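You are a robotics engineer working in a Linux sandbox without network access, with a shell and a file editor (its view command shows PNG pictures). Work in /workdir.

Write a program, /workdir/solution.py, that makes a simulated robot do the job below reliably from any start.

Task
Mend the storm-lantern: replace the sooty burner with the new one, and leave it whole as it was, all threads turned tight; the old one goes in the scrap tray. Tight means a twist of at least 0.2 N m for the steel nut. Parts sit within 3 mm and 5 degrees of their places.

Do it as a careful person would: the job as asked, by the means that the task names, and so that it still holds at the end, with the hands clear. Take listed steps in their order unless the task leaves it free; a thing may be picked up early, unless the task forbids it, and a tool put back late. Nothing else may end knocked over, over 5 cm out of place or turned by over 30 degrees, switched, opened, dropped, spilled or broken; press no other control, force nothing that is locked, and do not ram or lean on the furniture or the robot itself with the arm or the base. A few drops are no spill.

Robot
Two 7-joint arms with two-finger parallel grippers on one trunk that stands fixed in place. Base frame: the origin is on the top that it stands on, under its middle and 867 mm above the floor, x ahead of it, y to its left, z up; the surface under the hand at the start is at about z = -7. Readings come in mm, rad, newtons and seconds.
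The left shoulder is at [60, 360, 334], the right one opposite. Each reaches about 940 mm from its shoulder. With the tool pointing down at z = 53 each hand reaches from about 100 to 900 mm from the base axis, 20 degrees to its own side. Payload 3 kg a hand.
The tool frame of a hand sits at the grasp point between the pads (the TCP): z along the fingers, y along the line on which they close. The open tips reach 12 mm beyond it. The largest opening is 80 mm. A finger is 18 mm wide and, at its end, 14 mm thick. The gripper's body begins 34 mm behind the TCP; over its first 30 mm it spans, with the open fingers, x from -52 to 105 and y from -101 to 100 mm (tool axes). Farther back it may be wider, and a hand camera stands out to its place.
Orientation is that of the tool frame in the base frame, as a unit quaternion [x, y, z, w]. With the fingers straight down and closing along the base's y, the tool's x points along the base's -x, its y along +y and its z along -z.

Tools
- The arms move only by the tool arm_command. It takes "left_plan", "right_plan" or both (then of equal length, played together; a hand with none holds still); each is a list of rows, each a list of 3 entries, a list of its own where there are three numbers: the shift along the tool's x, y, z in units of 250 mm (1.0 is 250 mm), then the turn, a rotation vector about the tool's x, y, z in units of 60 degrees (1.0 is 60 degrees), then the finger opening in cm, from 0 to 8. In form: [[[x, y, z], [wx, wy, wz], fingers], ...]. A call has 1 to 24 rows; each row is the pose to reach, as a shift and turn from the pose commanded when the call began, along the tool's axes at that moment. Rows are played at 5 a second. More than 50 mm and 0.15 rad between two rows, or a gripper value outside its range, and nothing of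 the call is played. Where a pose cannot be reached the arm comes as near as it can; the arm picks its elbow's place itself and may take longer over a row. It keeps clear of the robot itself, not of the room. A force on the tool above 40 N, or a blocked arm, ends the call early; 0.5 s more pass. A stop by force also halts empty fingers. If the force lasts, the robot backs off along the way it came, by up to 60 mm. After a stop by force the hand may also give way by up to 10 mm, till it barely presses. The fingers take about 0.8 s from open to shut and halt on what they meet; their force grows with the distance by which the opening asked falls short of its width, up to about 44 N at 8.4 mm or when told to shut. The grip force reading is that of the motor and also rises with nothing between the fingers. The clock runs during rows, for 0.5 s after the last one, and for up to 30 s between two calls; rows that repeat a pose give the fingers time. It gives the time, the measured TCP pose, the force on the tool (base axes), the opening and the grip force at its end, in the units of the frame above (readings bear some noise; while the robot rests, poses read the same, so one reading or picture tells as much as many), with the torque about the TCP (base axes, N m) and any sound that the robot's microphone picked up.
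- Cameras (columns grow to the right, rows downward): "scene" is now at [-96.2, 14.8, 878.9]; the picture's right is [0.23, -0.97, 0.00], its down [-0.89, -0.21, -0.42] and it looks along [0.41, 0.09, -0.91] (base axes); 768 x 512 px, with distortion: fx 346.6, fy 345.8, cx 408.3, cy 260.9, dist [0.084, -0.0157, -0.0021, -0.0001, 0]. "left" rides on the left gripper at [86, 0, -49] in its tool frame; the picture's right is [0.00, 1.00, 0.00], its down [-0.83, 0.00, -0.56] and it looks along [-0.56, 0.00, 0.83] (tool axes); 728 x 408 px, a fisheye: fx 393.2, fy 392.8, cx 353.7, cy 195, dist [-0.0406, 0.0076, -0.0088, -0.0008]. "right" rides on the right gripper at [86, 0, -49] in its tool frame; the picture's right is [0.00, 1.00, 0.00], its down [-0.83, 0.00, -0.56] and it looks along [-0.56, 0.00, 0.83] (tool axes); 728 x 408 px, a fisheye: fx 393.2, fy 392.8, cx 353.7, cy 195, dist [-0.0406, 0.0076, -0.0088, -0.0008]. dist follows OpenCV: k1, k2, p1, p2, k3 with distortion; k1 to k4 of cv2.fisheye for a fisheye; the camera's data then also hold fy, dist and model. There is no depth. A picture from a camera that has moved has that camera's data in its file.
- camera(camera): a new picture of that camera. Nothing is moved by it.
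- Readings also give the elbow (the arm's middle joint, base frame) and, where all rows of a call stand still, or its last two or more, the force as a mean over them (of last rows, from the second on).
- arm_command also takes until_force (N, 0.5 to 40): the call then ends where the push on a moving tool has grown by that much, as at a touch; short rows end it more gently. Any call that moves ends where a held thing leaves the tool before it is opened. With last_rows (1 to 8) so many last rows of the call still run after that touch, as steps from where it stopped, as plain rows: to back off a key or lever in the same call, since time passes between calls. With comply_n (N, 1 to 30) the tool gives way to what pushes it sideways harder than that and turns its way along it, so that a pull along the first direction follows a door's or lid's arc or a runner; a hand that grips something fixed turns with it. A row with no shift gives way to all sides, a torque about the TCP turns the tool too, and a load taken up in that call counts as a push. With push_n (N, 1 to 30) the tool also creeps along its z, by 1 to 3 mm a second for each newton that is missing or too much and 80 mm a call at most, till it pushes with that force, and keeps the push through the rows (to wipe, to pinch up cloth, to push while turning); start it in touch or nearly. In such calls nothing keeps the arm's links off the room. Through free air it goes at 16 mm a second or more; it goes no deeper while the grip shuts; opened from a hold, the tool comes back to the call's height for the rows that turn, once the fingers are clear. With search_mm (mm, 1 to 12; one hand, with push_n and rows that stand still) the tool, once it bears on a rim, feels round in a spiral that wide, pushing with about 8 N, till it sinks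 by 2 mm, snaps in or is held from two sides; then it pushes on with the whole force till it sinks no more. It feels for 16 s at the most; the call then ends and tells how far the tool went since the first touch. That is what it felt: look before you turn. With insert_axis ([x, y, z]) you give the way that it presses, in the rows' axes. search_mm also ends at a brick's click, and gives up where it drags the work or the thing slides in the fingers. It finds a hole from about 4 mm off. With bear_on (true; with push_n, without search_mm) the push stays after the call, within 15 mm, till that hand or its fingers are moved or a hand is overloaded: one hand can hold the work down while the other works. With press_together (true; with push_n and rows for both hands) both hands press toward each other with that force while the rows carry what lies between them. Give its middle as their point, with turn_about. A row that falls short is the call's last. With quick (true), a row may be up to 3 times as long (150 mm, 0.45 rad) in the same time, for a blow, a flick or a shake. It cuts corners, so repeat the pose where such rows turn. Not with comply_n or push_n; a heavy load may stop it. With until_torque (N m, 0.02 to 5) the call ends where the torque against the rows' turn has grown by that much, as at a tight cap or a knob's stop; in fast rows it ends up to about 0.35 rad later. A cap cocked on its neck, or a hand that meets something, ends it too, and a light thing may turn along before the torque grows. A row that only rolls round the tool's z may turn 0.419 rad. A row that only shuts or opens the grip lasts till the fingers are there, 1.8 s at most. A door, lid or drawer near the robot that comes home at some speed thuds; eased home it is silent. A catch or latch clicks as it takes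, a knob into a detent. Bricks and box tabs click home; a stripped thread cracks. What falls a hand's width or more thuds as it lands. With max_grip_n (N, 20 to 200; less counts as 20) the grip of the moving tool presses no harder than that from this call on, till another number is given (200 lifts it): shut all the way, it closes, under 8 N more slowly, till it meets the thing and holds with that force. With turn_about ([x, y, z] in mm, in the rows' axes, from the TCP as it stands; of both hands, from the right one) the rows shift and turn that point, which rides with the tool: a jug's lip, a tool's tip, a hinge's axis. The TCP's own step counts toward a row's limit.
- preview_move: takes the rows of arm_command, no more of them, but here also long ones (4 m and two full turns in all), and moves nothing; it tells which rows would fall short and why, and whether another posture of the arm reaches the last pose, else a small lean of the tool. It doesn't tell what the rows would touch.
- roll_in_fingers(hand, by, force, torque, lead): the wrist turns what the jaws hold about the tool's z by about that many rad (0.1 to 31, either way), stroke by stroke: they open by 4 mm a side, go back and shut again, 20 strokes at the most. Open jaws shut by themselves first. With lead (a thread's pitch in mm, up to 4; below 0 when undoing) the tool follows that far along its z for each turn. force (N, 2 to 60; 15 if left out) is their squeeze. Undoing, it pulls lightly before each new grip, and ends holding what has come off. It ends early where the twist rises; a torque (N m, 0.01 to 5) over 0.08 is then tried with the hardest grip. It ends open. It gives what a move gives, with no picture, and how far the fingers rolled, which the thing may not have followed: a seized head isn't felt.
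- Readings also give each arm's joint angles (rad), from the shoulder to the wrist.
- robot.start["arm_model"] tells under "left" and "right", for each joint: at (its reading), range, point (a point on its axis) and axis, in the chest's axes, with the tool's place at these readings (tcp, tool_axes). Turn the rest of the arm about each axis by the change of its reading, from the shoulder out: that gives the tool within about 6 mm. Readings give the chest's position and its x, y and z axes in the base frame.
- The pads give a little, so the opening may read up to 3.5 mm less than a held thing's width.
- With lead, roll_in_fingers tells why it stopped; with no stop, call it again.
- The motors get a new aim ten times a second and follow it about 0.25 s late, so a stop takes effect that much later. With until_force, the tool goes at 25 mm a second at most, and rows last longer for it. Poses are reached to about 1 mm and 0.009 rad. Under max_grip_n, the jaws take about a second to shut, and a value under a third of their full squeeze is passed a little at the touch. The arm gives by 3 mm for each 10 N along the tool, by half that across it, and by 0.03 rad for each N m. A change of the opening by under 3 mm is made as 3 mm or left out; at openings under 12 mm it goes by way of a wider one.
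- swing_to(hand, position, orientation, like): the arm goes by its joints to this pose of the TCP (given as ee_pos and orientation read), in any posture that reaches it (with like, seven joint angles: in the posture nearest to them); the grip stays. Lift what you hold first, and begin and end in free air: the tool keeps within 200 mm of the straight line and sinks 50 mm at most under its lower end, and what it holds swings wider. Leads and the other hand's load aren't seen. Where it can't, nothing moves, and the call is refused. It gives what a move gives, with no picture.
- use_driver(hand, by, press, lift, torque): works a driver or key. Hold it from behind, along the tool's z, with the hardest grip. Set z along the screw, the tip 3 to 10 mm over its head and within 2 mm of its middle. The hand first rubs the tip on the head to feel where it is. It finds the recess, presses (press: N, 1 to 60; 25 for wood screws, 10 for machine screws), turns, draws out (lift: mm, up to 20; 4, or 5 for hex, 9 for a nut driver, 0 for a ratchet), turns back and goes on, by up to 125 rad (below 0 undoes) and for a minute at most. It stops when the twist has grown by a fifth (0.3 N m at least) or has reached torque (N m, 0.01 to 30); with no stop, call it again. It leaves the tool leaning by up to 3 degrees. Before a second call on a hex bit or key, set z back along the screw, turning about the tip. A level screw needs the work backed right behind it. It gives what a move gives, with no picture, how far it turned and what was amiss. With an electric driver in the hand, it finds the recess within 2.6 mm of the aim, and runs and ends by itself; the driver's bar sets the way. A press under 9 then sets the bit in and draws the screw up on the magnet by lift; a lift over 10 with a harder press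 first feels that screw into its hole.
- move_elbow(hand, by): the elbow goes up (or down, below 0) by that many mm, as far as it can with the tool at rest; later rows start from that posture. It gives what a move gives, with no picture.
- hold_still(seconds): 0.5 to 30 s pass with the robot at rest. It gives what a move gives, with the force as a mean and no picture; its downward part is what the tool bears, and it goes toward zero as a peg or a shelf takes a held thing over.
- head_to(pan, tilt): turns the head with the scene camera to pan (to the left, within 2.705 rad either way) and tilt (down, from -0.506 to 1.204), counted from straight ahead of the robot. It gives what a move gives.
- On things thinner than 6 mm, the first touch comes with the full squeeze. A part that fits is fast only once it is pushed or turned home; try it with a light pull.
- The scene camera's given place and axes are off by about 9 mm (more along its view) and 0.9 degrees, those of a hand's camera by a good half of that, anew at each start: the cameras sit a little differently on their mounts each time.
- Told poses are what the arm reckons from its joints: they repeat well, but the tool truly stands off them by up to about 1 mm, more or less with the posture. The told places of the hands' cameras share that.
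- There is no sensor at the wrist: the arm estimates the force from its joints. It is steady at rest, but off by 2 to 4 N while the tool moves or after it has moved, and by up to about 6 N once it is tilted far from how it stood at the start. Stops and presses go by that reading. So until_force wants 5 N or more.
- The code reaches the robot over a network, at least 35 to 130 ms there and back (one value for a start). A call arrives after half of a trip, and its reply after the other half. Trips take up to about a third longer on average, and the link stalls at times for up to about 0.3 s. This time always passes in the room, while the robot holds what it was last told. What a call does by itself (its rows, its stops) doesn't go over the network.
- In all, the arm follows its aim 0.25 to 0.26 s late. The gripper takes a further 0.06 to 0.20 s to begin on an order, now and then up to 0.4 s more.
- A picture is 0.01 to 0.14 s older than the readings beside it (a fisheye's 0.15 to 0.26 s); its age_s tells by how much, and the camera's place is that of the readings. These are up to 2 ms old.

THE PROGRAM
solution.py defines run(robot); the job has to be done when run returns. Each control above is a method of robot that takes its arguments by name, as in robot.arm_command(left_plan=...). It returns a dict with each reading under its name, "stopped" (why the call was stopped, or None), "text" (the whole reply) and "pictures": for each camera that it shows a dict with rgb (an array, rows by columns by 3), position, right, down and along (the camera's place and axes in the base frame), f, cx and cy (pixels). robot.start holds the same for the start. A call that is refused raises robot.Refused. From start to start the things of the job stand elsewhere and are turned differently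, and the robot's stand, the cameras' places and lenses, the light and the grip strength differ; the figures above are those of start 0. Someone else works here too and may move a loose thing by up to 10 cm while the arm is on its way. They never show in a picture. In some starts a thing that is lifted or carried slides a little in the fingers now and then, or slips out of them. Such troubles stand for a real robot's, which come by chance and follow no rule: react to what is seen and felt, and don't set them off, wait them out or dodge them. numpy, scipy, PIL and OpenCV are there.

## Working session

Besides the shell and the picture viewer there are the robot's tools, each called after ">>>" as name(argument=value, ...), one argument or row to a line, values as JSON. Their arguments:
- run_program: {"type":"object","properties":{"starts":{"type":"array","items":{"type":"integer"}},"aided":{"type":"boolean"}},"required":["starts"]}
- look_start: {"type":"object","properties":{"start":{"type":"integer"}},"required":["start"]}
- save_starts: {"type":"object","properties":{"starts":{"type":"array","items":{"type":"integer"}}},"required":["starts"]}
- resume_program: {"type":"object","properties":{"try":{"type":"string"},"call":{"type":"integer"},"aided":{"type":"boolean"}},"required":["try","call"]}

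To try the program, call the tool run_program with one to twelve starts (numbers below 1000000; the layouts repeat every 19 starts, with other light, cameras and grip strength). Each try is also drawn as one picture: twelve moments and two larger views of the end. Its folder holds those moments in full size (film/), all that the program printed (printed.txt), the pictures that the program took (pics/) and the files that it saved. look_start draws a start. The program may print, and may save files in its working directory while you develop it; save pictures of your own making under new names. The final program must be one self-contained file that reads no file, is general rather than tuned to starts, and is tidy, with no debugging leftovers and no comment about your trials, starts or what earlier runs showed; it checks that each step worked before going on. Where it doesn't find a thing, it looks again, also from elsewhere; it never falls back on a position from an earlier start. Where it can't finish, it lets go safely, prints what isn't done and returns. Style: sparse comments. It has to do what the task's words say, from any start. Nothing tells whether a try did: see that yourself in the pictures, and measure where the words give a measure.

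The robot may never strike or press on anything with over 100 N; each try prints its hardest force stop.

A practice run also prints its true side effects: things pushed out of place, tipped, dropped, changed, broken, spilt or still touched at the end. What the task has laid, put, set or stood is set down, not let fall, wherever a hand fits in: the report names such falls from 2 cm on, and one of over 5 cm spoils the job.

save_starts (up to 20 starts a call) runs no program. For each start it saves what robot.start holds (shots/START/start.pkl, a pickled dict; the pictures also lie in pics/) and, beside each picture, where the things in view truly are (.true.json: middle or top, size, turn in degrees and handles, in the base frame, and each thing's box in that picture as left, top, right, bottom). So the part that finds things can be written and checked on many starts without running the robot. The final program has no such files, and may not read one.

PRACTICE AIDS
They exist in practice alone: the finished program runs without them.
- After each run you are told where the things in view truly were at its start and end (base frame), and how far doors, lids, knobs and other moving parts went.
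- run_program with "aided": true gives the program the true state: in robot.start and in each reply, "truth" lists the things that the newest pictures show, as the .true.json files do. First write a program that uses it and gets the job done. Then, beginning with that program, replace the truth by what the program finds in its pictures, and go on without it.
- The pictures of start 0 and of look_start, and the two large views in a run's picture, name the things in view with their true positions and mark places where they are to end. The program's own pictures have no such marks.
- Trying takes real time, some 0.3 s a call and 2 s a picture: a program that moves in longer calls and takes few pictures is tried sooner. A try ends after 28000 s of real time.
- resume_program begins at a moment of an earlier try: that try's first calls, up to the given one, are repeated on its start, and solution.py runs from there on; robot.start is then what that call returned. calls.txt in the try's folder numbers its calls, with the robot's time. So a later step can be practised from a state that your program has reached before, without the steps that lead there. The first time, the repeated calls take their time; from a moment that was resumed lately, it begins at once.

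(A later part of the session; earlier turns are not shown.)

```bash
cd /workdir; ls; wc -l src/*; cat src/a_geom.py src/b_vision.py
```

```text
__pycache__
build.sh
crop.py
dev
lm.py
mont.py
pics
pl.sh
runs
shots
solution.py
src
start0
summ.py
v
  214 src/a_geom.py
  271 src/b_vision.py
  181 src/c_arm.py
  441 src/d_job.py
 1107 total
"""Mend the storm-lantern: open it, swap the sooty burner for the new one, close it tight.

Lengths are in mm, angles in degrees, poses are 4 x 4 matrices.
"""
from functools import partial
from itertools import groupby, product

import cv2
import numpy as np
from numpy.linalg import inv, norm
from scipy.ndimage import gaussian_filter1d
from scipy.spatial import ConvexHull
from scipy.spatial.transform import Rotation

UP = np.array([0., 0., 1.])


class Setback(Exception):
    """A step went wrong in a way that another try may put right."""


class Failure(Exception):
    """The job cannot be finished."""


# ---------------------------------------------------------------- geometry

def frame(place=(0, 0, 0), turn=(0, 0, 0)):
    pose = np.eye(4)
    pose[:3, :3] = cv2.Rodrigues(np.radians(np.array(turn, float)))[0]
    pose[:3, 3] = place
    return pose


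def carry(pose, points):
    return np.asarray(points, float) @ pose[:3, :3].T + pose[:3, 3]


def raised(pose, height):
    return frame(UP * height) @ pose


def backed(pose, distance):
    return pose @ frame(-UP * distance)


def turned(pose, angle):
    """The pose turned about the vertical through its own origin."""
    return frame(pose[:3, 3], UP * angle) @ frame(-pose[:3, 3]) @ pose


def hand_pose(place, yaw=0, pitch=0):
    """Fingers down; a positive pitch lifts the camera's side of the hand."""
    return frame(place, UP * yaw) @ frame(turn=(0, 180 + pitch, 0))


def unit(v):
    return v / (norm(v, axis=-1, keepdims=True) + 1e-12)


def bearing(v):
    return np.degrees(np.arctan2(v[1], v[0]))


def wrap(angle, span=360):
    return (angle + span / 2) % span - span / 2


def swing(a, b):
    """The shortest turn that takes direction a to direction b."""
    axis = np.cross(a, b)
    return unit(axis) * bearing((a @ b, norm(axis)))


def rotvec(pose):
    return Rotation.from_matrix(pose[:3, :3]).as_rotvec(degrees=True)


def apart(a, b):
    """Distance and angle between two poses."""
    return norm(a[:3, 3] - b[:3, 3]), norm(rotvec(inv(a) @ b))


# ---------------------------------------------------------------- shapes

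class Solid:
    """A convex piece; its paint names the kind of edge that it shows in a picture."""

    def __init__(self, paint, points, corners=None):
        self.paint, self.points = paint, np.array(points, float)
        corners = self.points if corners is None else corners
        self.middle = self.points.mean(0)
        self.size = norm(self.points - self.middle, axis=1).max()
        opaque = paint != 'glass' and np.ptp(corners, axis=0).min() > 0.01
        self.faces = np.unique(ConvexHull(corners).equations.round(4), axis=0) if opaque else None
        rng = np.random.default_rng(0)
        a, b = rng.choice(corners, (2, int(3 * self.size)))
        self.cloud = np.r_[corners, a + (b - a) * rng.random((len(a), 1))]

    def cut(self, points, eye):
        """Which of the points it hides from the eye, and which it stands behind."""
        hit, front = np.zeros((2, len(points)), bool)
        if self.faces is None:
            return hit, front
        rays = unit(eye - points)
        off = self.middle - points
        near = (off ** 2).sum(1) - (off * rays).sum(1) ** 2 < self.size ** 2
        if near.any():
            slope = rays[near] @ self.faces[:, :3].T
            t = -(points[near] @ self.faces[:, :3].T + self.faces[:, 3]) / (slope + 1e-12)
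            leave = np.where(slope > 0, t, 1e9).min(1)
            hit[near] = np.where(slope < 0, t, -1e9).max(1) < leave - 0.05
            front[near] = leave > 0.4
        return hit & front, hit & ~front


def lathe(paint, *profile, x=0.):
    a = np.radians(np.arange(0, 360, 5))
    rings = np.array([np.c_[x + r * np.cos(a), r * np.sin(a), z + 0 * a] for r, z in profile])
    return Solid(paint, rings.reshape(-1, 3), rings[:, ::3].reshape(-1, 3))


def box(paint, xs, ys, zs):
    return Solid(paint, [(x, y, z) for x in xs for y in ys for z in zs])


def prism(paint, xs, *section):
    return Solid(paint, [(x, y, z) for x in xs for y, z in section])


def burner(paint, wick):
    return [lathe(paint, (16.5, 10), (16.5, 26.65)), lathe(paint, (8.3, 0), (8.3, 10)),
            lathe(paint, (16.9, 26.65), (14.8, 30), (10.9, 35.5), (5.6, 39)), lathe(wick, (4, 39), (4, 46))]


POSTS = (55, -55)
TANK = [lathe('red', (68.8, 0), (70.9, 8), (71.8, 18), (71.3, 28), (63.5, 39.2)), lathe(None, (32, 39.2), (32, 49)),
        lathe('brass', (34.3, 57.8)), lathe('hollow', (31, 57.8)), lathe('dark', (10.5, 49.05)),
        *[lathe('post', (3, 39.2), (3, 184.5), (2, 185.5), x=x) for x in POSTS],
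        *[lathe('steel', (7.5, 154.3), (7.5, 159.3), x=x) for x in POSTS]]
HOOD = [box('red', (-69, 69), (-26.7, 26.7), (8.1, 14)), lathe('red', (32.8, 0), (32.8, 14)),
        lathe('red', (17, 14), (17, 34)), lathe('red', (22.1, 35.9), (16, 38.9), (8, 43)),
        *[lathe('hole', (4.15, 14.05), x=x) for x in POSTS]]
NUT = [lathe('steel', (13.5, 4), (13.5, 15)), lathe('face', (13.5, 15.02)), lathe('dark', (3.1, 15.05)),
       lathe(None, (7, 0), (7, 5))]
CHIMNEY = [lathe('glass', (27.9, 0), (27.9, 110))]
TRAY = [box('blue', (-50, 50), (-40, 40), (0, 22))]
BOARD = box(None, (-88, 88), (-310, 310), (-9, 0)).points
FINGER = [box('white', (8.75,), (9.41, 14.49), (-5, 10.08)), box('dark', (-8.75, 8.75), (0.07, 9.41), (-5, 9.93)),
          prism('white', (9.5,), (14.77, -5), (28.08, -25), (18.18, -25), (9.41, -5)),
          box(None, (-8, 8), (9, 13), (-5, 10)), prism(None, (-9, 9), (0, -6), (14, -6), (0, -25), (26, -25))]


class Body:
    """Solids at a pose in the frame of what carries them; without a base, in the room."""

    def __init__(self, solids, pose, base=None, height=0.):
        self.solids, self.pose, self.base, self.height = solids, pose, base, height

    @property
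    def world(self):
        return world_of(self.base) @ self.pose

    @property
    def centre(self):
        return carry(self.world, UP * self.height)

    def attach(self, base):
        self.pose, self.base = inv(world_of(base)) @ self.world, base

    def nudge(self, step):
        pivot = carry(self.pose, UP * self.height)
        self.pose = frame(pivot + step[:3], step[3:]) @ frame(-pivot) @ self.pose


def world_of(base):
    return np.eye(4) if base is None else base.world


class Thing(Body):
    """A thing of the job; a round one can rest at any of the given tilts."""

    def __init__(self, name, solids, height=0., tilts=None):
        super().__init__(solids, None, None, height)
        self.name, self.round, self.tilts, self.lost = name, bool(tilts), tilts or (0,), True
        self.cloud = np.concatenate([solid.cloud for solid in solids])
        self.radius, self.top = norm(self.cloud[:, :2], axis=1).max(), self.cloud[:, 2].max()

    @property
    def tilt(self):
        return norm(swing(UP, self.world[:3, 2]))

    def resting(self, tilt, yaw):
        """Its pose on a level top, with its bulk over the origin."""
        pose = frame(turn=UP * yaw) @ frame(turn=(0, tilt, 0))
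        pose[:3, 3] = -np.r_[carry(pose, self.solids[0].middle)[:2], carry(pose, self.cloud)[:, 2].min()]
        return pose

    def spread(self, shift, rise):
        """How far a fit may move it while it rests."""
        lying = 25 < self.tilt < 155
        return shift, shift, rise, .01 + 2 * lying, .01 + 2 * lying, 2 * shift if lying or not self.round else .01


class Part(Thing):
    """A part of the lantern. It is gripped at `height` from straight above, else at `waist`;
    it comes to rest at `seat` and is free of it `depth` higher."""

    def __init__(self, name, solids, seat, depth, height, waist, width, gap, squeeze=30, tilts=None):
        super().__init__(name, solids, height, tilts)
        self.seat, self.depth, self.waist = frame(seat), depth, waist
        self.width, self.gap, self.squeeze = width, gap, squeeze


# ---------------------------------------------------------------- vision

# Weights of the relative step in red, green and blue from outside to inside, and of any step.
CUES = {'red': (1, -1, 0, 0), 'brass': (0, 1, -1, .15), 'blue': (-1, 0, 1, 0), 'glass': (-4, 0, 4, 0),
        'dark': (-.33, -.33, -.33, 0), 'white': (.2, .3, .5, 0), 'hollow': (0, -1, 0, 0), 'soot': (-1, 0, 0, 0),
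        **dict.fromkeys(('steel', 'face', 'post', 'hole'), (0, 0, 0, 1))}
# Mean and spread of log red/green, log green/blue and log brightness, counted from the table's wood.
TINTS = {'red': ((.62, -.27, -.6), (.25, .2, 1)), 'brass': ((.08, .42, -.3), (.12, .22, 1)),
         'blue': ((-.46, -.53, -.5), (.2, .2, 1)), 'steel': ((-.2, -.32, 0), (.09, .12, .6)),
         'glass': ((-.14, -.18, 0), (.06, .1, .4)), 'soot': ((-.13, -.23, -1.15), (.15, .2, .5))}
CELL = 4
GRID = np.stack(np.meshgrid(np.arange(60., 600, CELL), np.arange(-720., 720, CELL), indexing='ij'), -1)
ON_ROBOT = (GRID[..., 0] < 145) & (np.abs(np.abs(GRID[..., 1]) - 360) < 105)
COARSE, FINE = (12, 9, 7, 5, 4, 3, 2, 1.5, 1.2, 1.2), (4, 3, 2, 1.5, 1.2, 1.2)


class View:
    """A picture from a hand's camera."""

    def __init__(self, picture, tool, camera, opening):
        self.lens, self.tool, self.camera = picture, tool, camera
        self.rgb = cv2.GaussianBlur(picture['rgb'].astype(np.float32), (0, 0), 0.6)
        self.hand = [Body(FINGER, tool @ np.diag([1, s, 1, 1]) @ frame((0, opening / 2, 0))) for s in (1, -1)]

    @property
    def pose(self):
        return self.tool @ self.camera.pose

    def project(self, points):
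        p, lens = carry(inv(self.pose), points), self.lens
        r = np.hypot(p[..., 0], p[..., 1]) + 1e-9
        t = np.minimum(np.arctan2(r, p[..., 2]), 1.3)
        scale = t * np.polyval([*lens['dist'][3::-1], 1], t * t) / r
        return p[..., :2] * scale[..., None] * (lens['f'], lens['fy']) + (lens['cx'], lens['cy'])

    def sees(self, uv):
        return ((uv > 3) & (uv < np.array(self.rgb.shape[1::-1]) - 4)).all(-1)

    def tones(self, hidden=()):
        """Colours in the terms of TINTS; NaN where the hand or a hidden body is."""
        log = np.log(cv2.GaussianBlur(self.rgb, (0, 0), 1) + 8)
        tones = np.dstack([log[..., 0] - log[..., 1], log[..., 1] - log[..., 2], log.mean(2)])
        woody = (np.abs(tones[..., :2] - (.24, .36)) < (.15, .22)).all(2)
        if woody.any():
            tones -= np.median(tones[woody], axis=0)
        mask = np.zeros(tones.shape[:2], np.uint8)
        for body in [*self.hand, *hidden]:
            for solid in body.solids:
                uv = self.project(carry(body.world, solid.points))
                if self.sees(uv).any():
                    cv2.fillConvexPoly(mask, cv2.convexHull(uv.astype(np.int32)), 1)
        tones[cv2.dilate(mask, disc(7)) > 0] = np.nan
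        return tones

    def flatten(self, image, z):
        """The image laid on GRID at that height; NaN outside the picture."""
        uv = self.project(np.dstack([GRID, np.full(GRID.shape[:2], z)]))
        return np.where(self.sees(uv), sample(image, uv), np.nan)


def disc(radius):
    return cv2.getStructuringElement(cv2.MORPH_ELLIPSE, (2 * radius + 1,) * 2)


def sample(image, uv):
    return cv2.remap(np.asarray(image, np.float32), uv.astype(np.float32), None, cv2.INTER_LINEAR,
                     borderMode=cv2.BORDER_REPLICATE)


def outline(view, body, scene):
    """Visible points on the body's silhouettes, with their pixels, outward normals and paints."""
    world, eye = body.world, view.pose[:3, 3]
    own_eye = carry(inv(world), eye)
    pieces = [(np.zeros((0, 3)), np.zeros((0, 3)), np.zeros(0, str))]
    for solid in body.solids:
        ahead, rays = unit(solid.middle - own_eye), solid.points - own_eye
        if solid.paint is None or (rays @ ahead).min() < 5:
            continue
        across = unit(np.cross(ahead, (.3, .5, .8)))
        flat = np.c_[rays @ across, rays @ np.cross(ahead, across)] / (rays @ ahead)[:, None] * view.lens['f']
        rim = cv2.convexHull(flat.astype(np.float32), returnPoints=False).ravel()
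        rim = np.r_[rim, rim[0]]
        arc = np.r_[0, np.cumsum(norm(np.diff(flat[rim], axis=0), axis=1))]
        count = int(np.clip(arc[-1] / 4, 10, 120))
        at = np.interp((np.arange(count) + .5) / count * arc[-1], arc, np.arange(len(arc)))
        a, b = solid.points[rim[at.astype(int)]], solid.points[rim[at.astype(int) + 1]]
        pieces.append((a + (b - a) * (at % 1)[:, None], unit(b - a), np.full(count, solid.paint)))
    own, along, paint = (np.concatenate(x) for x in zip(*pieces))
    points = carry(world, own)
    uv = view.project(points)
    shown = view.sees(uv)
    for other in [*scene, *view.hand] if shown.any() else ():
        back = inv(other.world)
        theirs, their_eye = carry(back, points), carry(back, eye)
        for solid in other.solids:
            hidden, backed = solid.cut(theirs, their_eye)
            shown &= ~hidden & ~(backed & (paint == str(solid.paint)))
    tangent = unit(view.project(carry(world, own + 0.1 * along)) - uv)
    normal = tangent[:, ::-1] * (1, -1) * np.linalg.det(world)
    return points[shown], uv[shown], normal[shown], paint[shown]


def nearest_edges(view, uv, normal, paint, slack):
    """For each outline pixel: how far along its normal a fitting edge lies, and a weight from 0 to 1."""
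    if not len(uv):
        return np.zeros((2, 0))
    steps = np.arange(-2.5 * slack - 4, 2.5 * slack + 4.01, 0.5)
    line = uv[:, None] + normal[:, None] * steps[:, None]
    tangent = normal[:, None, ::-1] * (-1, 1)
    profile = sum(sample(view.rgb, line + k * tangent) for k in (-1.2, 0, 1.2)) / 3
    change = -6 * gaussian_filter1d(profile, 1.2, axis=1, order=1) / (gaussian_filter1d(profile, 10, axis=1) + 12)
    cue = np.array([CUES[p] for p in paint])
    edge = np.maximum((change * cue[:, None, :3]).sum(2) + cue[:, 3:] * np.sqrt((change ** 2).mean(2)), 0)
    before, here, after, steps = edge[:, :-2], edge[:, 1:-1], edge[:, 2:], steps[1:-1]
    weight = ((here >= before) & (here > after)) * here ** 2 / (here ** 2 + .15 ** 2) * np.exp(-.5 * (steps / slack) ** 2)
    offset = steps + .25 * np.clip((after - before) / np.maximum(2 * here - before - after, 1e-9), -1, 1)
    best = np.arange(len(uv)), weight.argmax(1)
    return offset[best], weight[best]


def fit(views, free, scene, slacks=FINE):
    """Move the free bodies, each within its spread (3 shifts, 3 turns), till outlines and edges agree."""
    spread = np.concatenate(list(free.values())).astype(float)
    moved = np.zeros(len(spread))
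    for slack in slacks:
        stiffness, pull = np.diag(spread ** -2), -moved / spread ** 2
        for view in views:
            for body in [*scene, *view.hand]:
                movers = [(6 * k, b) for k, b in enumerate(free) if b in (body, body.base, view.camera)]
                if not movers:
                    continue
                points, uv, normal, paint = outline(view, body, scene)
                offset, weight = nearest_edges(view, uv, normal, paint, slack)
                slope = ((view.project(points[:, None] + .1 * np.eye(3)) - uv[:, None]) * normal[:, None]).sum(2) / .1
                jacobian = np.zeros((len(points), len(spread)))
                for k, mover in movers:
                    if mover is view.camera:
                        axes, pivot = -view.tool[:3, :3], view.pose[:3, 3]
                    else:
                        axes, pivot = world_of(mover.base)[:3, :3], mover.centre
                    jacobian[:, k:k + 6] = np.c_[slope @ axes, np.radians(np.cross(points - pivot, slope) @ axes)]
                weighted = jacobian.T * weight / max(slack, 3) ** 2
                stiffness += weighted @ jacobian
                pull += weighted @ offset
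        step = np.linalg.solve(stiffness, pull)
        moved += step
        for body, own_step in zip(free, step.reshape(-1, 6)):
            body.nudge(own_step)


def match(views, thing, scene, slack=1.5):
    """The share of the outline of a thing, and of what it carries, that the pictures confirm."""
    weights = np.concatenate([nearest_edges(view, *outline(view, body, scene)[1:], slack)[1]
                              for view in views for body in scene if thing in (body, body.base)])
    return weights.sum() / (len(weights) + 5)


def top_view(views, images, z):
    layers = np.array([view.flatten(image, z) for view, image in zip(views, images)])
    return np.nansum(layers, axis=0) / (np.isfinite(layers).sum(0) + .2)


def contrast(layer, points, rim=3):
    """At each cell: the layer's mean in the footprint of the points, less its mean on a rim round it."""
    cells = np.round(points[:, 1::-1] / CELL).astype(np.int32)
    half = int(np.abs(cells).max()) + rim
    inside = cv2.fillConvexPoly(np.zeros((2 * half + 1,) * 2), cv2.convexHull(cells + half), 1)
    outside = cv2.dilate(inside, disc(rim)) - inside
    return cv2.filter2D(layer, -1, inside / inside.sum() - outside / outside.sum(), borderType=cv2.BORDER_CONSTANT)


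def sightings(views, thing, scene, bench):
    """Places where the thing's colour stands out, best first, each as the poses it may have there."""
    paint = thing.solids[0].paint
    mean, spread = TINTS[paint]
    images = [np.exp(-.5 * (((view.tones() - mean) / spread) ** 2).sum(2)) for view in views]
    poses = [thing.resting(tilt, yaw) for tilt in thing.tilts
             for yaw in (range(0, 180, 15) if not thing.round else range(0, 360, 30) if tilt % 180 else (0,))]
    shapes = [(thing, frame())] + [(b, b.pose) for b in scene if b.base is thing and b.solids[0].paint == paint]
    scores, layers = np.zeros((len(poses), *GRID.shape[:2])), {}
    for score, pose in zip(scores, poses):
        for body, own in shapes:
            z = round(carry(pose @ own, body.solids[0].middle)[2], -1)
            if z not in layers:
                layers[z] = top_view(views, images, z)
            points = np.concatenate([solid.points for solid in body.solids if solid.paint == paint])
            score += contrast(layers[z], carry(pose @ own, points)) / len(shapes)
    scores[:, ON_ROBOT] = 0
    least = max(0.1, 0.4 * scores.max())
    for _ in range(5):
        i, j = np.unravel_index(scores.argmax(), scores.shape)[1:]
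        here = scores[:, i, j]
        if here.max() < least:
            return
        place = frame((*GRID[i, j], bench.level(GRID[i, j])))
        yield [place @ pose for pose, score in zip(poses, here) if score > (.5 if thing.round else .9) * here.max()]
        scores[:, norm(GRID - GRID[i, j], axis=2) < 1.5 * thing.radius + 15] = 0


def find(views, thing, others, bench, dismissed=()):
    """Set the thing where the pictures show it best, and tell how well they do."""
    scene = [thing, *others]
    taken = [other.centre for other in others if other.base is None and other.top > 22 or other.name == thing.name]

    def rate(pose):
        thing.pose = pose
        return match(views, thing, scene, 4)

    def refine(pose):
        thing.pose = pose
        fit(views, {thing: thing.spread(15, 4)}, scene, COARSE)
        vacant = all(norm((thing.centre - place)[:2]) > 20 for place in [*taken, *dismissed])
        return vacant * match(views, thing, scene), thing.pose

    seeds, last = [] if thing.pose is None else [thing.pose], thing.pose
    for poses in sightings(views, thing, scene, bench):
        seeds += sorted(poses, key=rate)[-3:] + poses[:thing.round]
    score, thing.pose = max([(0, last), *map(refine, seeds)], key=lambda rated: rated[0])
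    return score


class Bench:
    """The table: where the work board lies, what is bare wood, and where other things may stand."""

    def __init__(self):
        self.board, self.top, self.table, self.clutter = frame(), 0., 0., np.zeros((0, 3))
        self.room = np.zeros(GRID.shape[:2])

    def chart(self, views, scene, lantern, tray):
        hues, odd = [], []
        for view in views:
            tones = view.tones(scene)
            hue = tones @ (1, -.3, .09)  # this mix cancels the wood's grain
            strange = (np.abs(hue) > .06) | (np.abs(tones[..., 1]) > .2) | (tones[..., 2] < -.9)
            strange = cv2.morphologyEx(strange.astype(np.uint8), cv2.MORPH_OPEN, disc(1))
            strange = cv2.morphologyEx(strange, cv2.MORPH_CLOSE, disc(8))
            hues.append(np.where(strange, np.nan, -np.clip(hue, -.035, .025)))
            odd.append(np.where(np.isnan(hue), np.nan, strange))

        self.top = lantern.world[2, 3]
        self.table = self.top + BOARD[0, 2]
        layer, turns = top_view(views, hues, self.top), [frame(turn=UP * yaw) for yaw in range(-40, 41, 2)]
        scores = np.array([contrast(layer, carry(turn, BOARD), 8) for turn in turns])
        for score, turn in zip(scores, turns):
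            for thing in (lantern, tray):
                score[(np.abs((thing.centre[:2] - GRID) @ turn[:2, :2]) > BOARD[-1, :2] - 30).any(2)] *= .6
        k, i, j = np.unravel_index(scores.argmax(), scores.shape)
        self.board = frame((*GRID[i, j], self.top)) @ turns[k]

        layers = []
        for z in self.table + np.arange(210, -1, -30):
            votes = np.array([view.flatten(image, z) for view, image in zip(views, odd)])
            bare = (votes < .5).any(0)
            taken = ((votes > .5).sum(0) > 1) & ~bare & ~ON_ROBOT
            cells = GRID[::3, ::3][cv2.morphologyEx(taken.astype(np.uint8), cv2.MORPH_OPEN, disc(2))[::3, ::3] > 0]
            layers.append(np.c_[cells, np.full(len(cells), z)])
        self.clutter = np.concatenate(layers)
        bare &= (np.abs(self.overhang(GRID)) > CELL) & ~ON_ROBOT
        self.room = CELL * cv2.distanceTransform(bare.astype(np.uint8), cv2.DIST_L2, 5)

    def overhang(self, xy):
        return (np.abs((xy - self.board[:2, 3]) @ self.board[:2, :2]) - BOARD[-1, :2]).max(-1)

    def level(self, xy):
        return np.where(self.overhang(xy) < 0, self.top, self.table)

    def room_at(self, points):
        """The least distance from the points to anything but bare, level wood."""
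        return sample(self.room, (points[None, :, 1::-1] - GRID[0, 0, ::-1]) / CELL).min()
```

View /workdir/v/a.png

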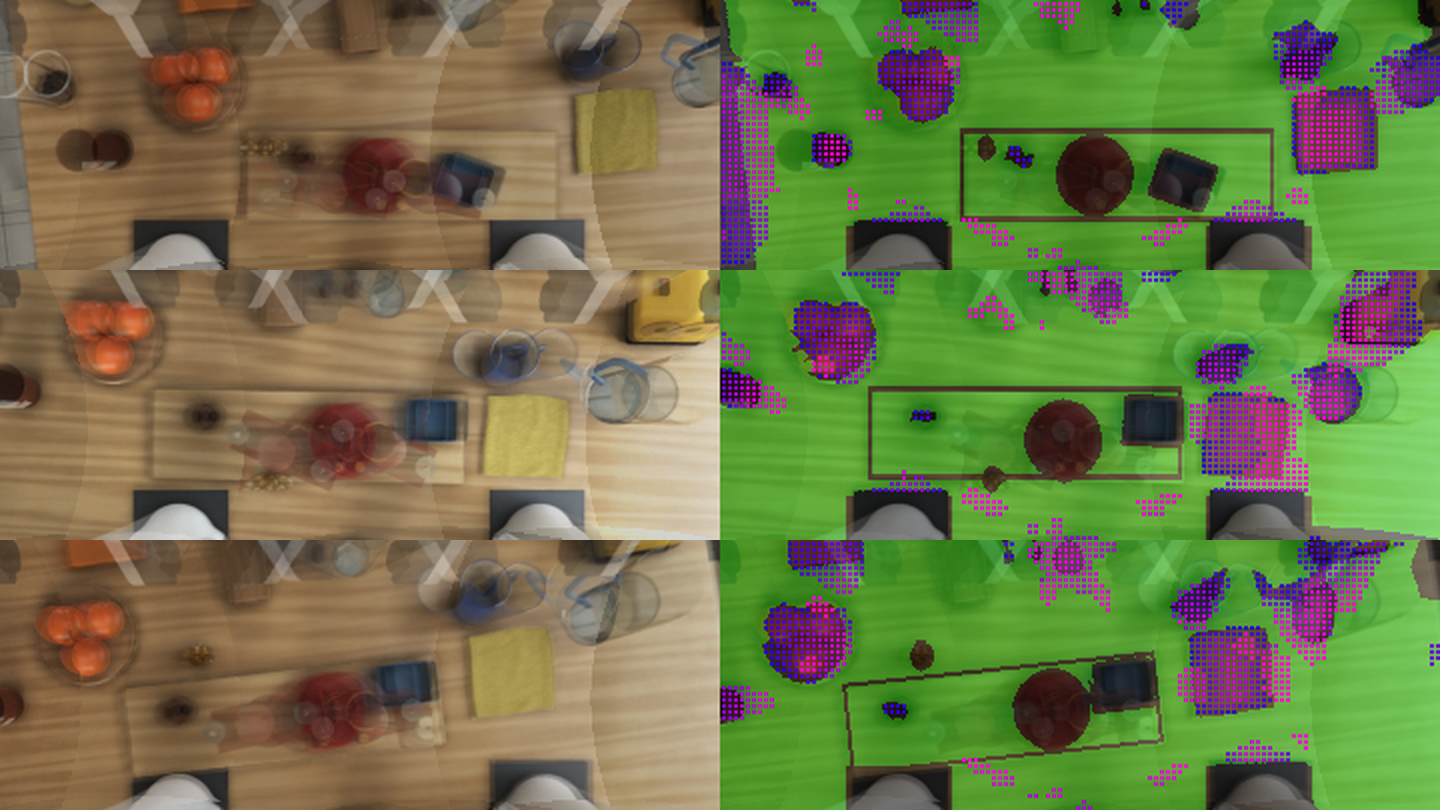

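View /workdir/v/b.png

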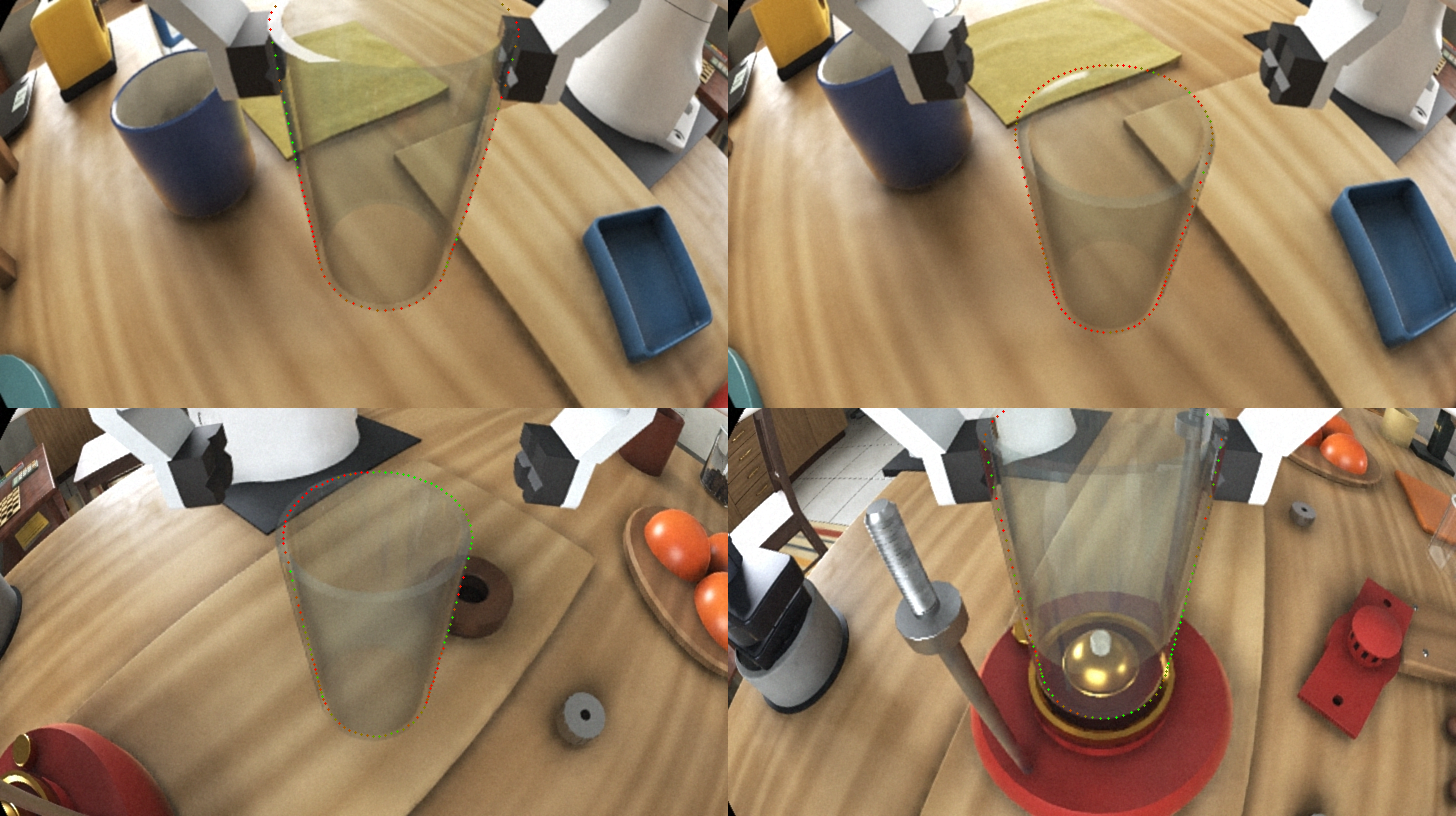

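```bash
cd /workdir; cat src/c_arm.py
```

```text
# ---------------------------------------------------------------- arms

# The hand as blocks in the tool's frame: middle, half size, corner radius. The first is a finger.
HAND = np.array([(0, 7.25, -12, 9.5, 7.25, 22.5, 0), (0, 0, -44, 23, 101, 10, 8), (0, 0, -82, 32, 103, 28, 15),
                 (-38, 0, -64, 14, 17, 19, 0), (86, 0, -54, 20, 16, 24, 0), (50, 0, -70, 30, 9, 15, 0),
                 (0, 0, -123, 45, 45, 13, 45), (0, 0, -215, 90, 90, 80, 90)])
CORNERS = np.concatenate([block[:3] + block[3:6] * list(product((-1, 1), repeat=3)) for block in HAND])
# The robot's two pedestals and its mast.
TRUNK = np.concatenate([lathe(None, *((r, z) for z in range(0, 450, 25))).points[::4] + (x, y, 0)
                        for x, y, r in ((60, 360, 68), (60, -360, 68), (0, 0, 40))])


def hand_gaps(pose, opening, points, blocks=HAND):
    """The distance from each block of the hand to the nearest of the points."""
    local = carry(inv(pose), points)
    local = np.r_[local[(np.abs(local[:, :2]) < 170).all(1) & (local[:, 2] < 150)], [(0, 0, 500)]]
    local = np.repeat(local[None], len(blocks), 0)
    local[0, :, 1] = np.abs(local[0, :, 1]) - opening / 2 - .665 * np.clip(-5 - local[0, :, 2], 0, 20)
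    out = np.abs(local - blocks[:, None, :3]) - blocks[:, None, 3:6]
    side = norm(np.maximum(out[..., :2] + blocks[:, None, 6:], 0), axis=2) - blocks[:, 6:]
    return np.hypot(np.maximum(side, 0), np.maximum(out[..., 2], 0)).min(1)


class Arm:
    def __init__(self, robot, side):
        self.robot, self.side, self.sign = robot, side, 1 if side == 'left' else -1
        self.shoulder = np.array([60., 360 * self.sign, 334])
        self.rest, self.parked = hand_pose((380, 770 * self.sign, 450), 40 * self.sign), False
        self.read(robot.start)
        self.aim, self.gap, self.load, self.refused = self.world, 80, None, []
        picture = robot.start['pictures'][side]
        told = frame(picture['position'], rotvec(np.array([picture[k] for k in ('right', 'down', 'along')]).T))
        self.camera = Body([], inv(self.world) @ told, self)

    def read(self, reply):
        turn = Rotation.from_quat(reply[self.side + '_orientation']).as_rotvec(degrees=True)
        self.world = frame(reply[self.side + '_ee_pos'], turn)
        self.opening = reply[self.side + '_grip_width']
        self.twist = reply[self.side + '_ft_torque'][2]

    def blocks(self):
        if self.load is None:
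            return HAND
        points = carry(self.load.pose, self.load.cloud)
        return np.r_[HAND, [(*(points.max(0) + points.min(0)) / 2, *np.ptp(points, axis=0) / 2, 0)]]

    def strain(self, pose):
        """How awkward the pose is with the elbow up; infinite where it is out of reach."""
        axis = pose[:3, 2]
        wrist = pose[:3, 3] - 207 * axis - self.shoulder
        offset = outward = unit(wrist * (1, 1, 0))
        for _ in range(3):
            centre = wrist - 88 * offset
            span = norm(centre)
            dip = np.arccos(min((span ** 2 + 47624) / (785.6 * span), 1)) + .21 - np.arcsin(centre[2] / span)
            forearm = unit(centre * (1, 1, 0)) * np.cos(dip) - UP * np.sin(dip)
            offset = unit(np.cross(axis, np.cross(forearm + outward, axis)))
        roll = wrap(bearing(-offset @ pose[:3, :2]) + 45 * self.sign)
        cramped = norm(pose[:2, 3] - self.shoulder[:2] * (1, -1)) < max(215 - pose[2, 3] / 6, 180)
        if np.hypot(norm(centre[:2]), max(centre[2], 0)) < 205 or span > 712 or abs(roll) > 148 or cramped:
            return np.inf
        return ((span - 450) / 240) ** 4 + (roll / 150) ** 4 + 6 * norm(axis[:2])

    def polar(self, pose):
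        lean, out = swing(-UP, pose[:3, 2]), pose[:3, 3] - self.shoulder
        yaw, middle = bearing(-(frame(turn=-lean) @ pose)[:3, 0]), bearing(out) - 45 * self.sign
        return np.array([norm(out[:2]), bearing(out), pose[2, 3], *lean[:2], middle + wrap(yaw - middle)])

    def path(self, start, *goals, step=45, turn=8):
        """Poses that lead round the arm's own base and keep the wrist within its range."""
        poses = []
        for a, b in zip((start,) + goals, goals):
            first, last, farthest = self.polar(a), self.polar(b), max(a[0, 3], b[0, 3], 400)
            count, excess = 1, 1
            while excess >= 1:
                count = int(np.ceil(count * excess))
                leg = [a]
                for radius, azimuth, z, *lean, yaw in np.linspace(first, last, count + 1)[1:]:
                    x, y, _ = carry(frame(self.shoulder, UP * azimuth), (radius, 0, 0))
                    leg.append(frame((min(x, farthest), y, z), (*lean, 0)) @ hand_pose((0, 0, 0), yaw))
                excess = (np.array([apart(p, q) for p, q in zip(leg, leg[1:])]) / (step, turn)).max() - 1e-6
            poses += leg[1:]
        return poses

    def plan(self, poses):
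        moves = [inv(self.aim) @ pose for pose in poses]
        return {self.side + '_plan': [[(m[:3, 3] / 250).tolist(), (rotvec(m) / 60).tolist(), self.gap / 10] for m in moves]}

    def can_reach(self, *goals):
        try:
            reply = self.robot.preview_move(**self.plan(self.path(self.aim, *goals, step=180, turn=45)))
        except self.robot.Refused:
            return False
        return 'fall short' not in reply['text']

    def play(self, poses, **options):
        """Run through the poses; tell whether an expected touch ended it."""
        for k in range(0, len(poses), 24):
            rows = poses[k:k + 24]
            reply = self.robot.arm_command(**self.plan(rows), **options)
            self.read(reply)
            trouble = reply['stopped'] or ('a pose was out of reach' if 'out of reach' in reply['text'] else '')
            touched = 'as much as was asked' in trouble
            if touched:
                way = unit(rows[-1][:3, 3] - self.aim[:3, 3])
                self.aim = frame(way * (way @ (self.world - rows[-1])[:3, 3])) @ rows[-1]
            else:
                self.aim = self.world if trouble else rows[-1]
            if self.load and self.opening < self.load.width - 5:
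                raise Setback(f'the {self.load.name} left the fingers')
            if touched:
                return True
            if trouble:
                raise Setback(trouble)
        return False

    def move(self, *goals, step=45, turn=8, **options):
        return self.play(self.path(self.aim, *goals, step=step, turn=turn) + [goals[-1]], **options)

    def tuck(self, parked):
        """At the rest pose: turn the shoulder out of the other arm's way, or back for work."""
        like = (.6, -.5, -1.25, 1.9, -.45, 1.45, .2) if parked else (-.9, -.2, 0, 1.9, 0, 1.45, -.2)
        reply = self.robot.swing_to(hand=self.side, position=self.rest[:3, 3].tolist(), like=list(like),
                                    orientation=Rotation.from_matrix(self.rest[:3, :3]).as_quat().tolist())
        self.read(reply)
        self.aim, self.parked = self.world if reply['stopped'] else self.rest, parked

    def creep(self, goal, step=5):
        """A slow move on which nothing should be met."""
        if self.move(goal, step=step, until_force=12):
            raise Setback('the hand met something')

    def settle(self, goal):
        """Come down to a pose in steps, taking out the error that the joints' friction leaves."""
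        for height in (6, 3, 0):
            self.move(raised(goal, height))
            error = (self.world - self.aim)[:3, 3]
            self.aim = frame(error) @ self.aim
            if norm(error[:2]) < .3:
                break

    def revolve(self, angle, rise=0., turn=23.8):
        """Turn about the vertical through the grasp point."""
        count = int(abs(angle) / (turn if self.aim[2, 2] < -.9999 else min(turn, 8))) + 1
        poses = [raised(turned(self.aim, angle * k / count), rise * k / count) for k in range(1, count + 1)]
        self.play(poses + poses[-1:])

    def fingers(self, gap, **options):
        self.gap = gap
        self.play([self.aim] * 2, **options)

    def grip(self, part, squeeze=None):
        self.fingers(part.width - 14, max_grip_n=squeeze or part.squeeze)
        if abs(self.opening - part.width) > 3.5:
            self.fingers(part.gap)
            raise Setback(f'the fingers did not close on the {part.name}')

    def hold(self, part):
        part.attach(self)
        if part.round:
            part.pose = part.pose @ frame(turn=UP * (bearing(part.pose[1]) - 90))
        part.pose[1, 3] = 0
        self.load = part

    def let_go(self, home):
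        part, self.load = self.load, None
        part.attach(home)
        self.fingers(part.gap)

    def recover(self):
        """After a setback: give up a load that is gone, and draw an empty hand back."""
        if self.load and self.opening < self.load.width - 5:
            self.load.lost = True
            self.let_go(None)
        if self.load is None and self.gap < self.opening - 3:
            self.fingers(min(self.opening + 10, 80))

    def snap(self):
        return View(self.robot.camera(camera=self.side)['pictures'][self.side], self.world, self.camera, self.opening)
```

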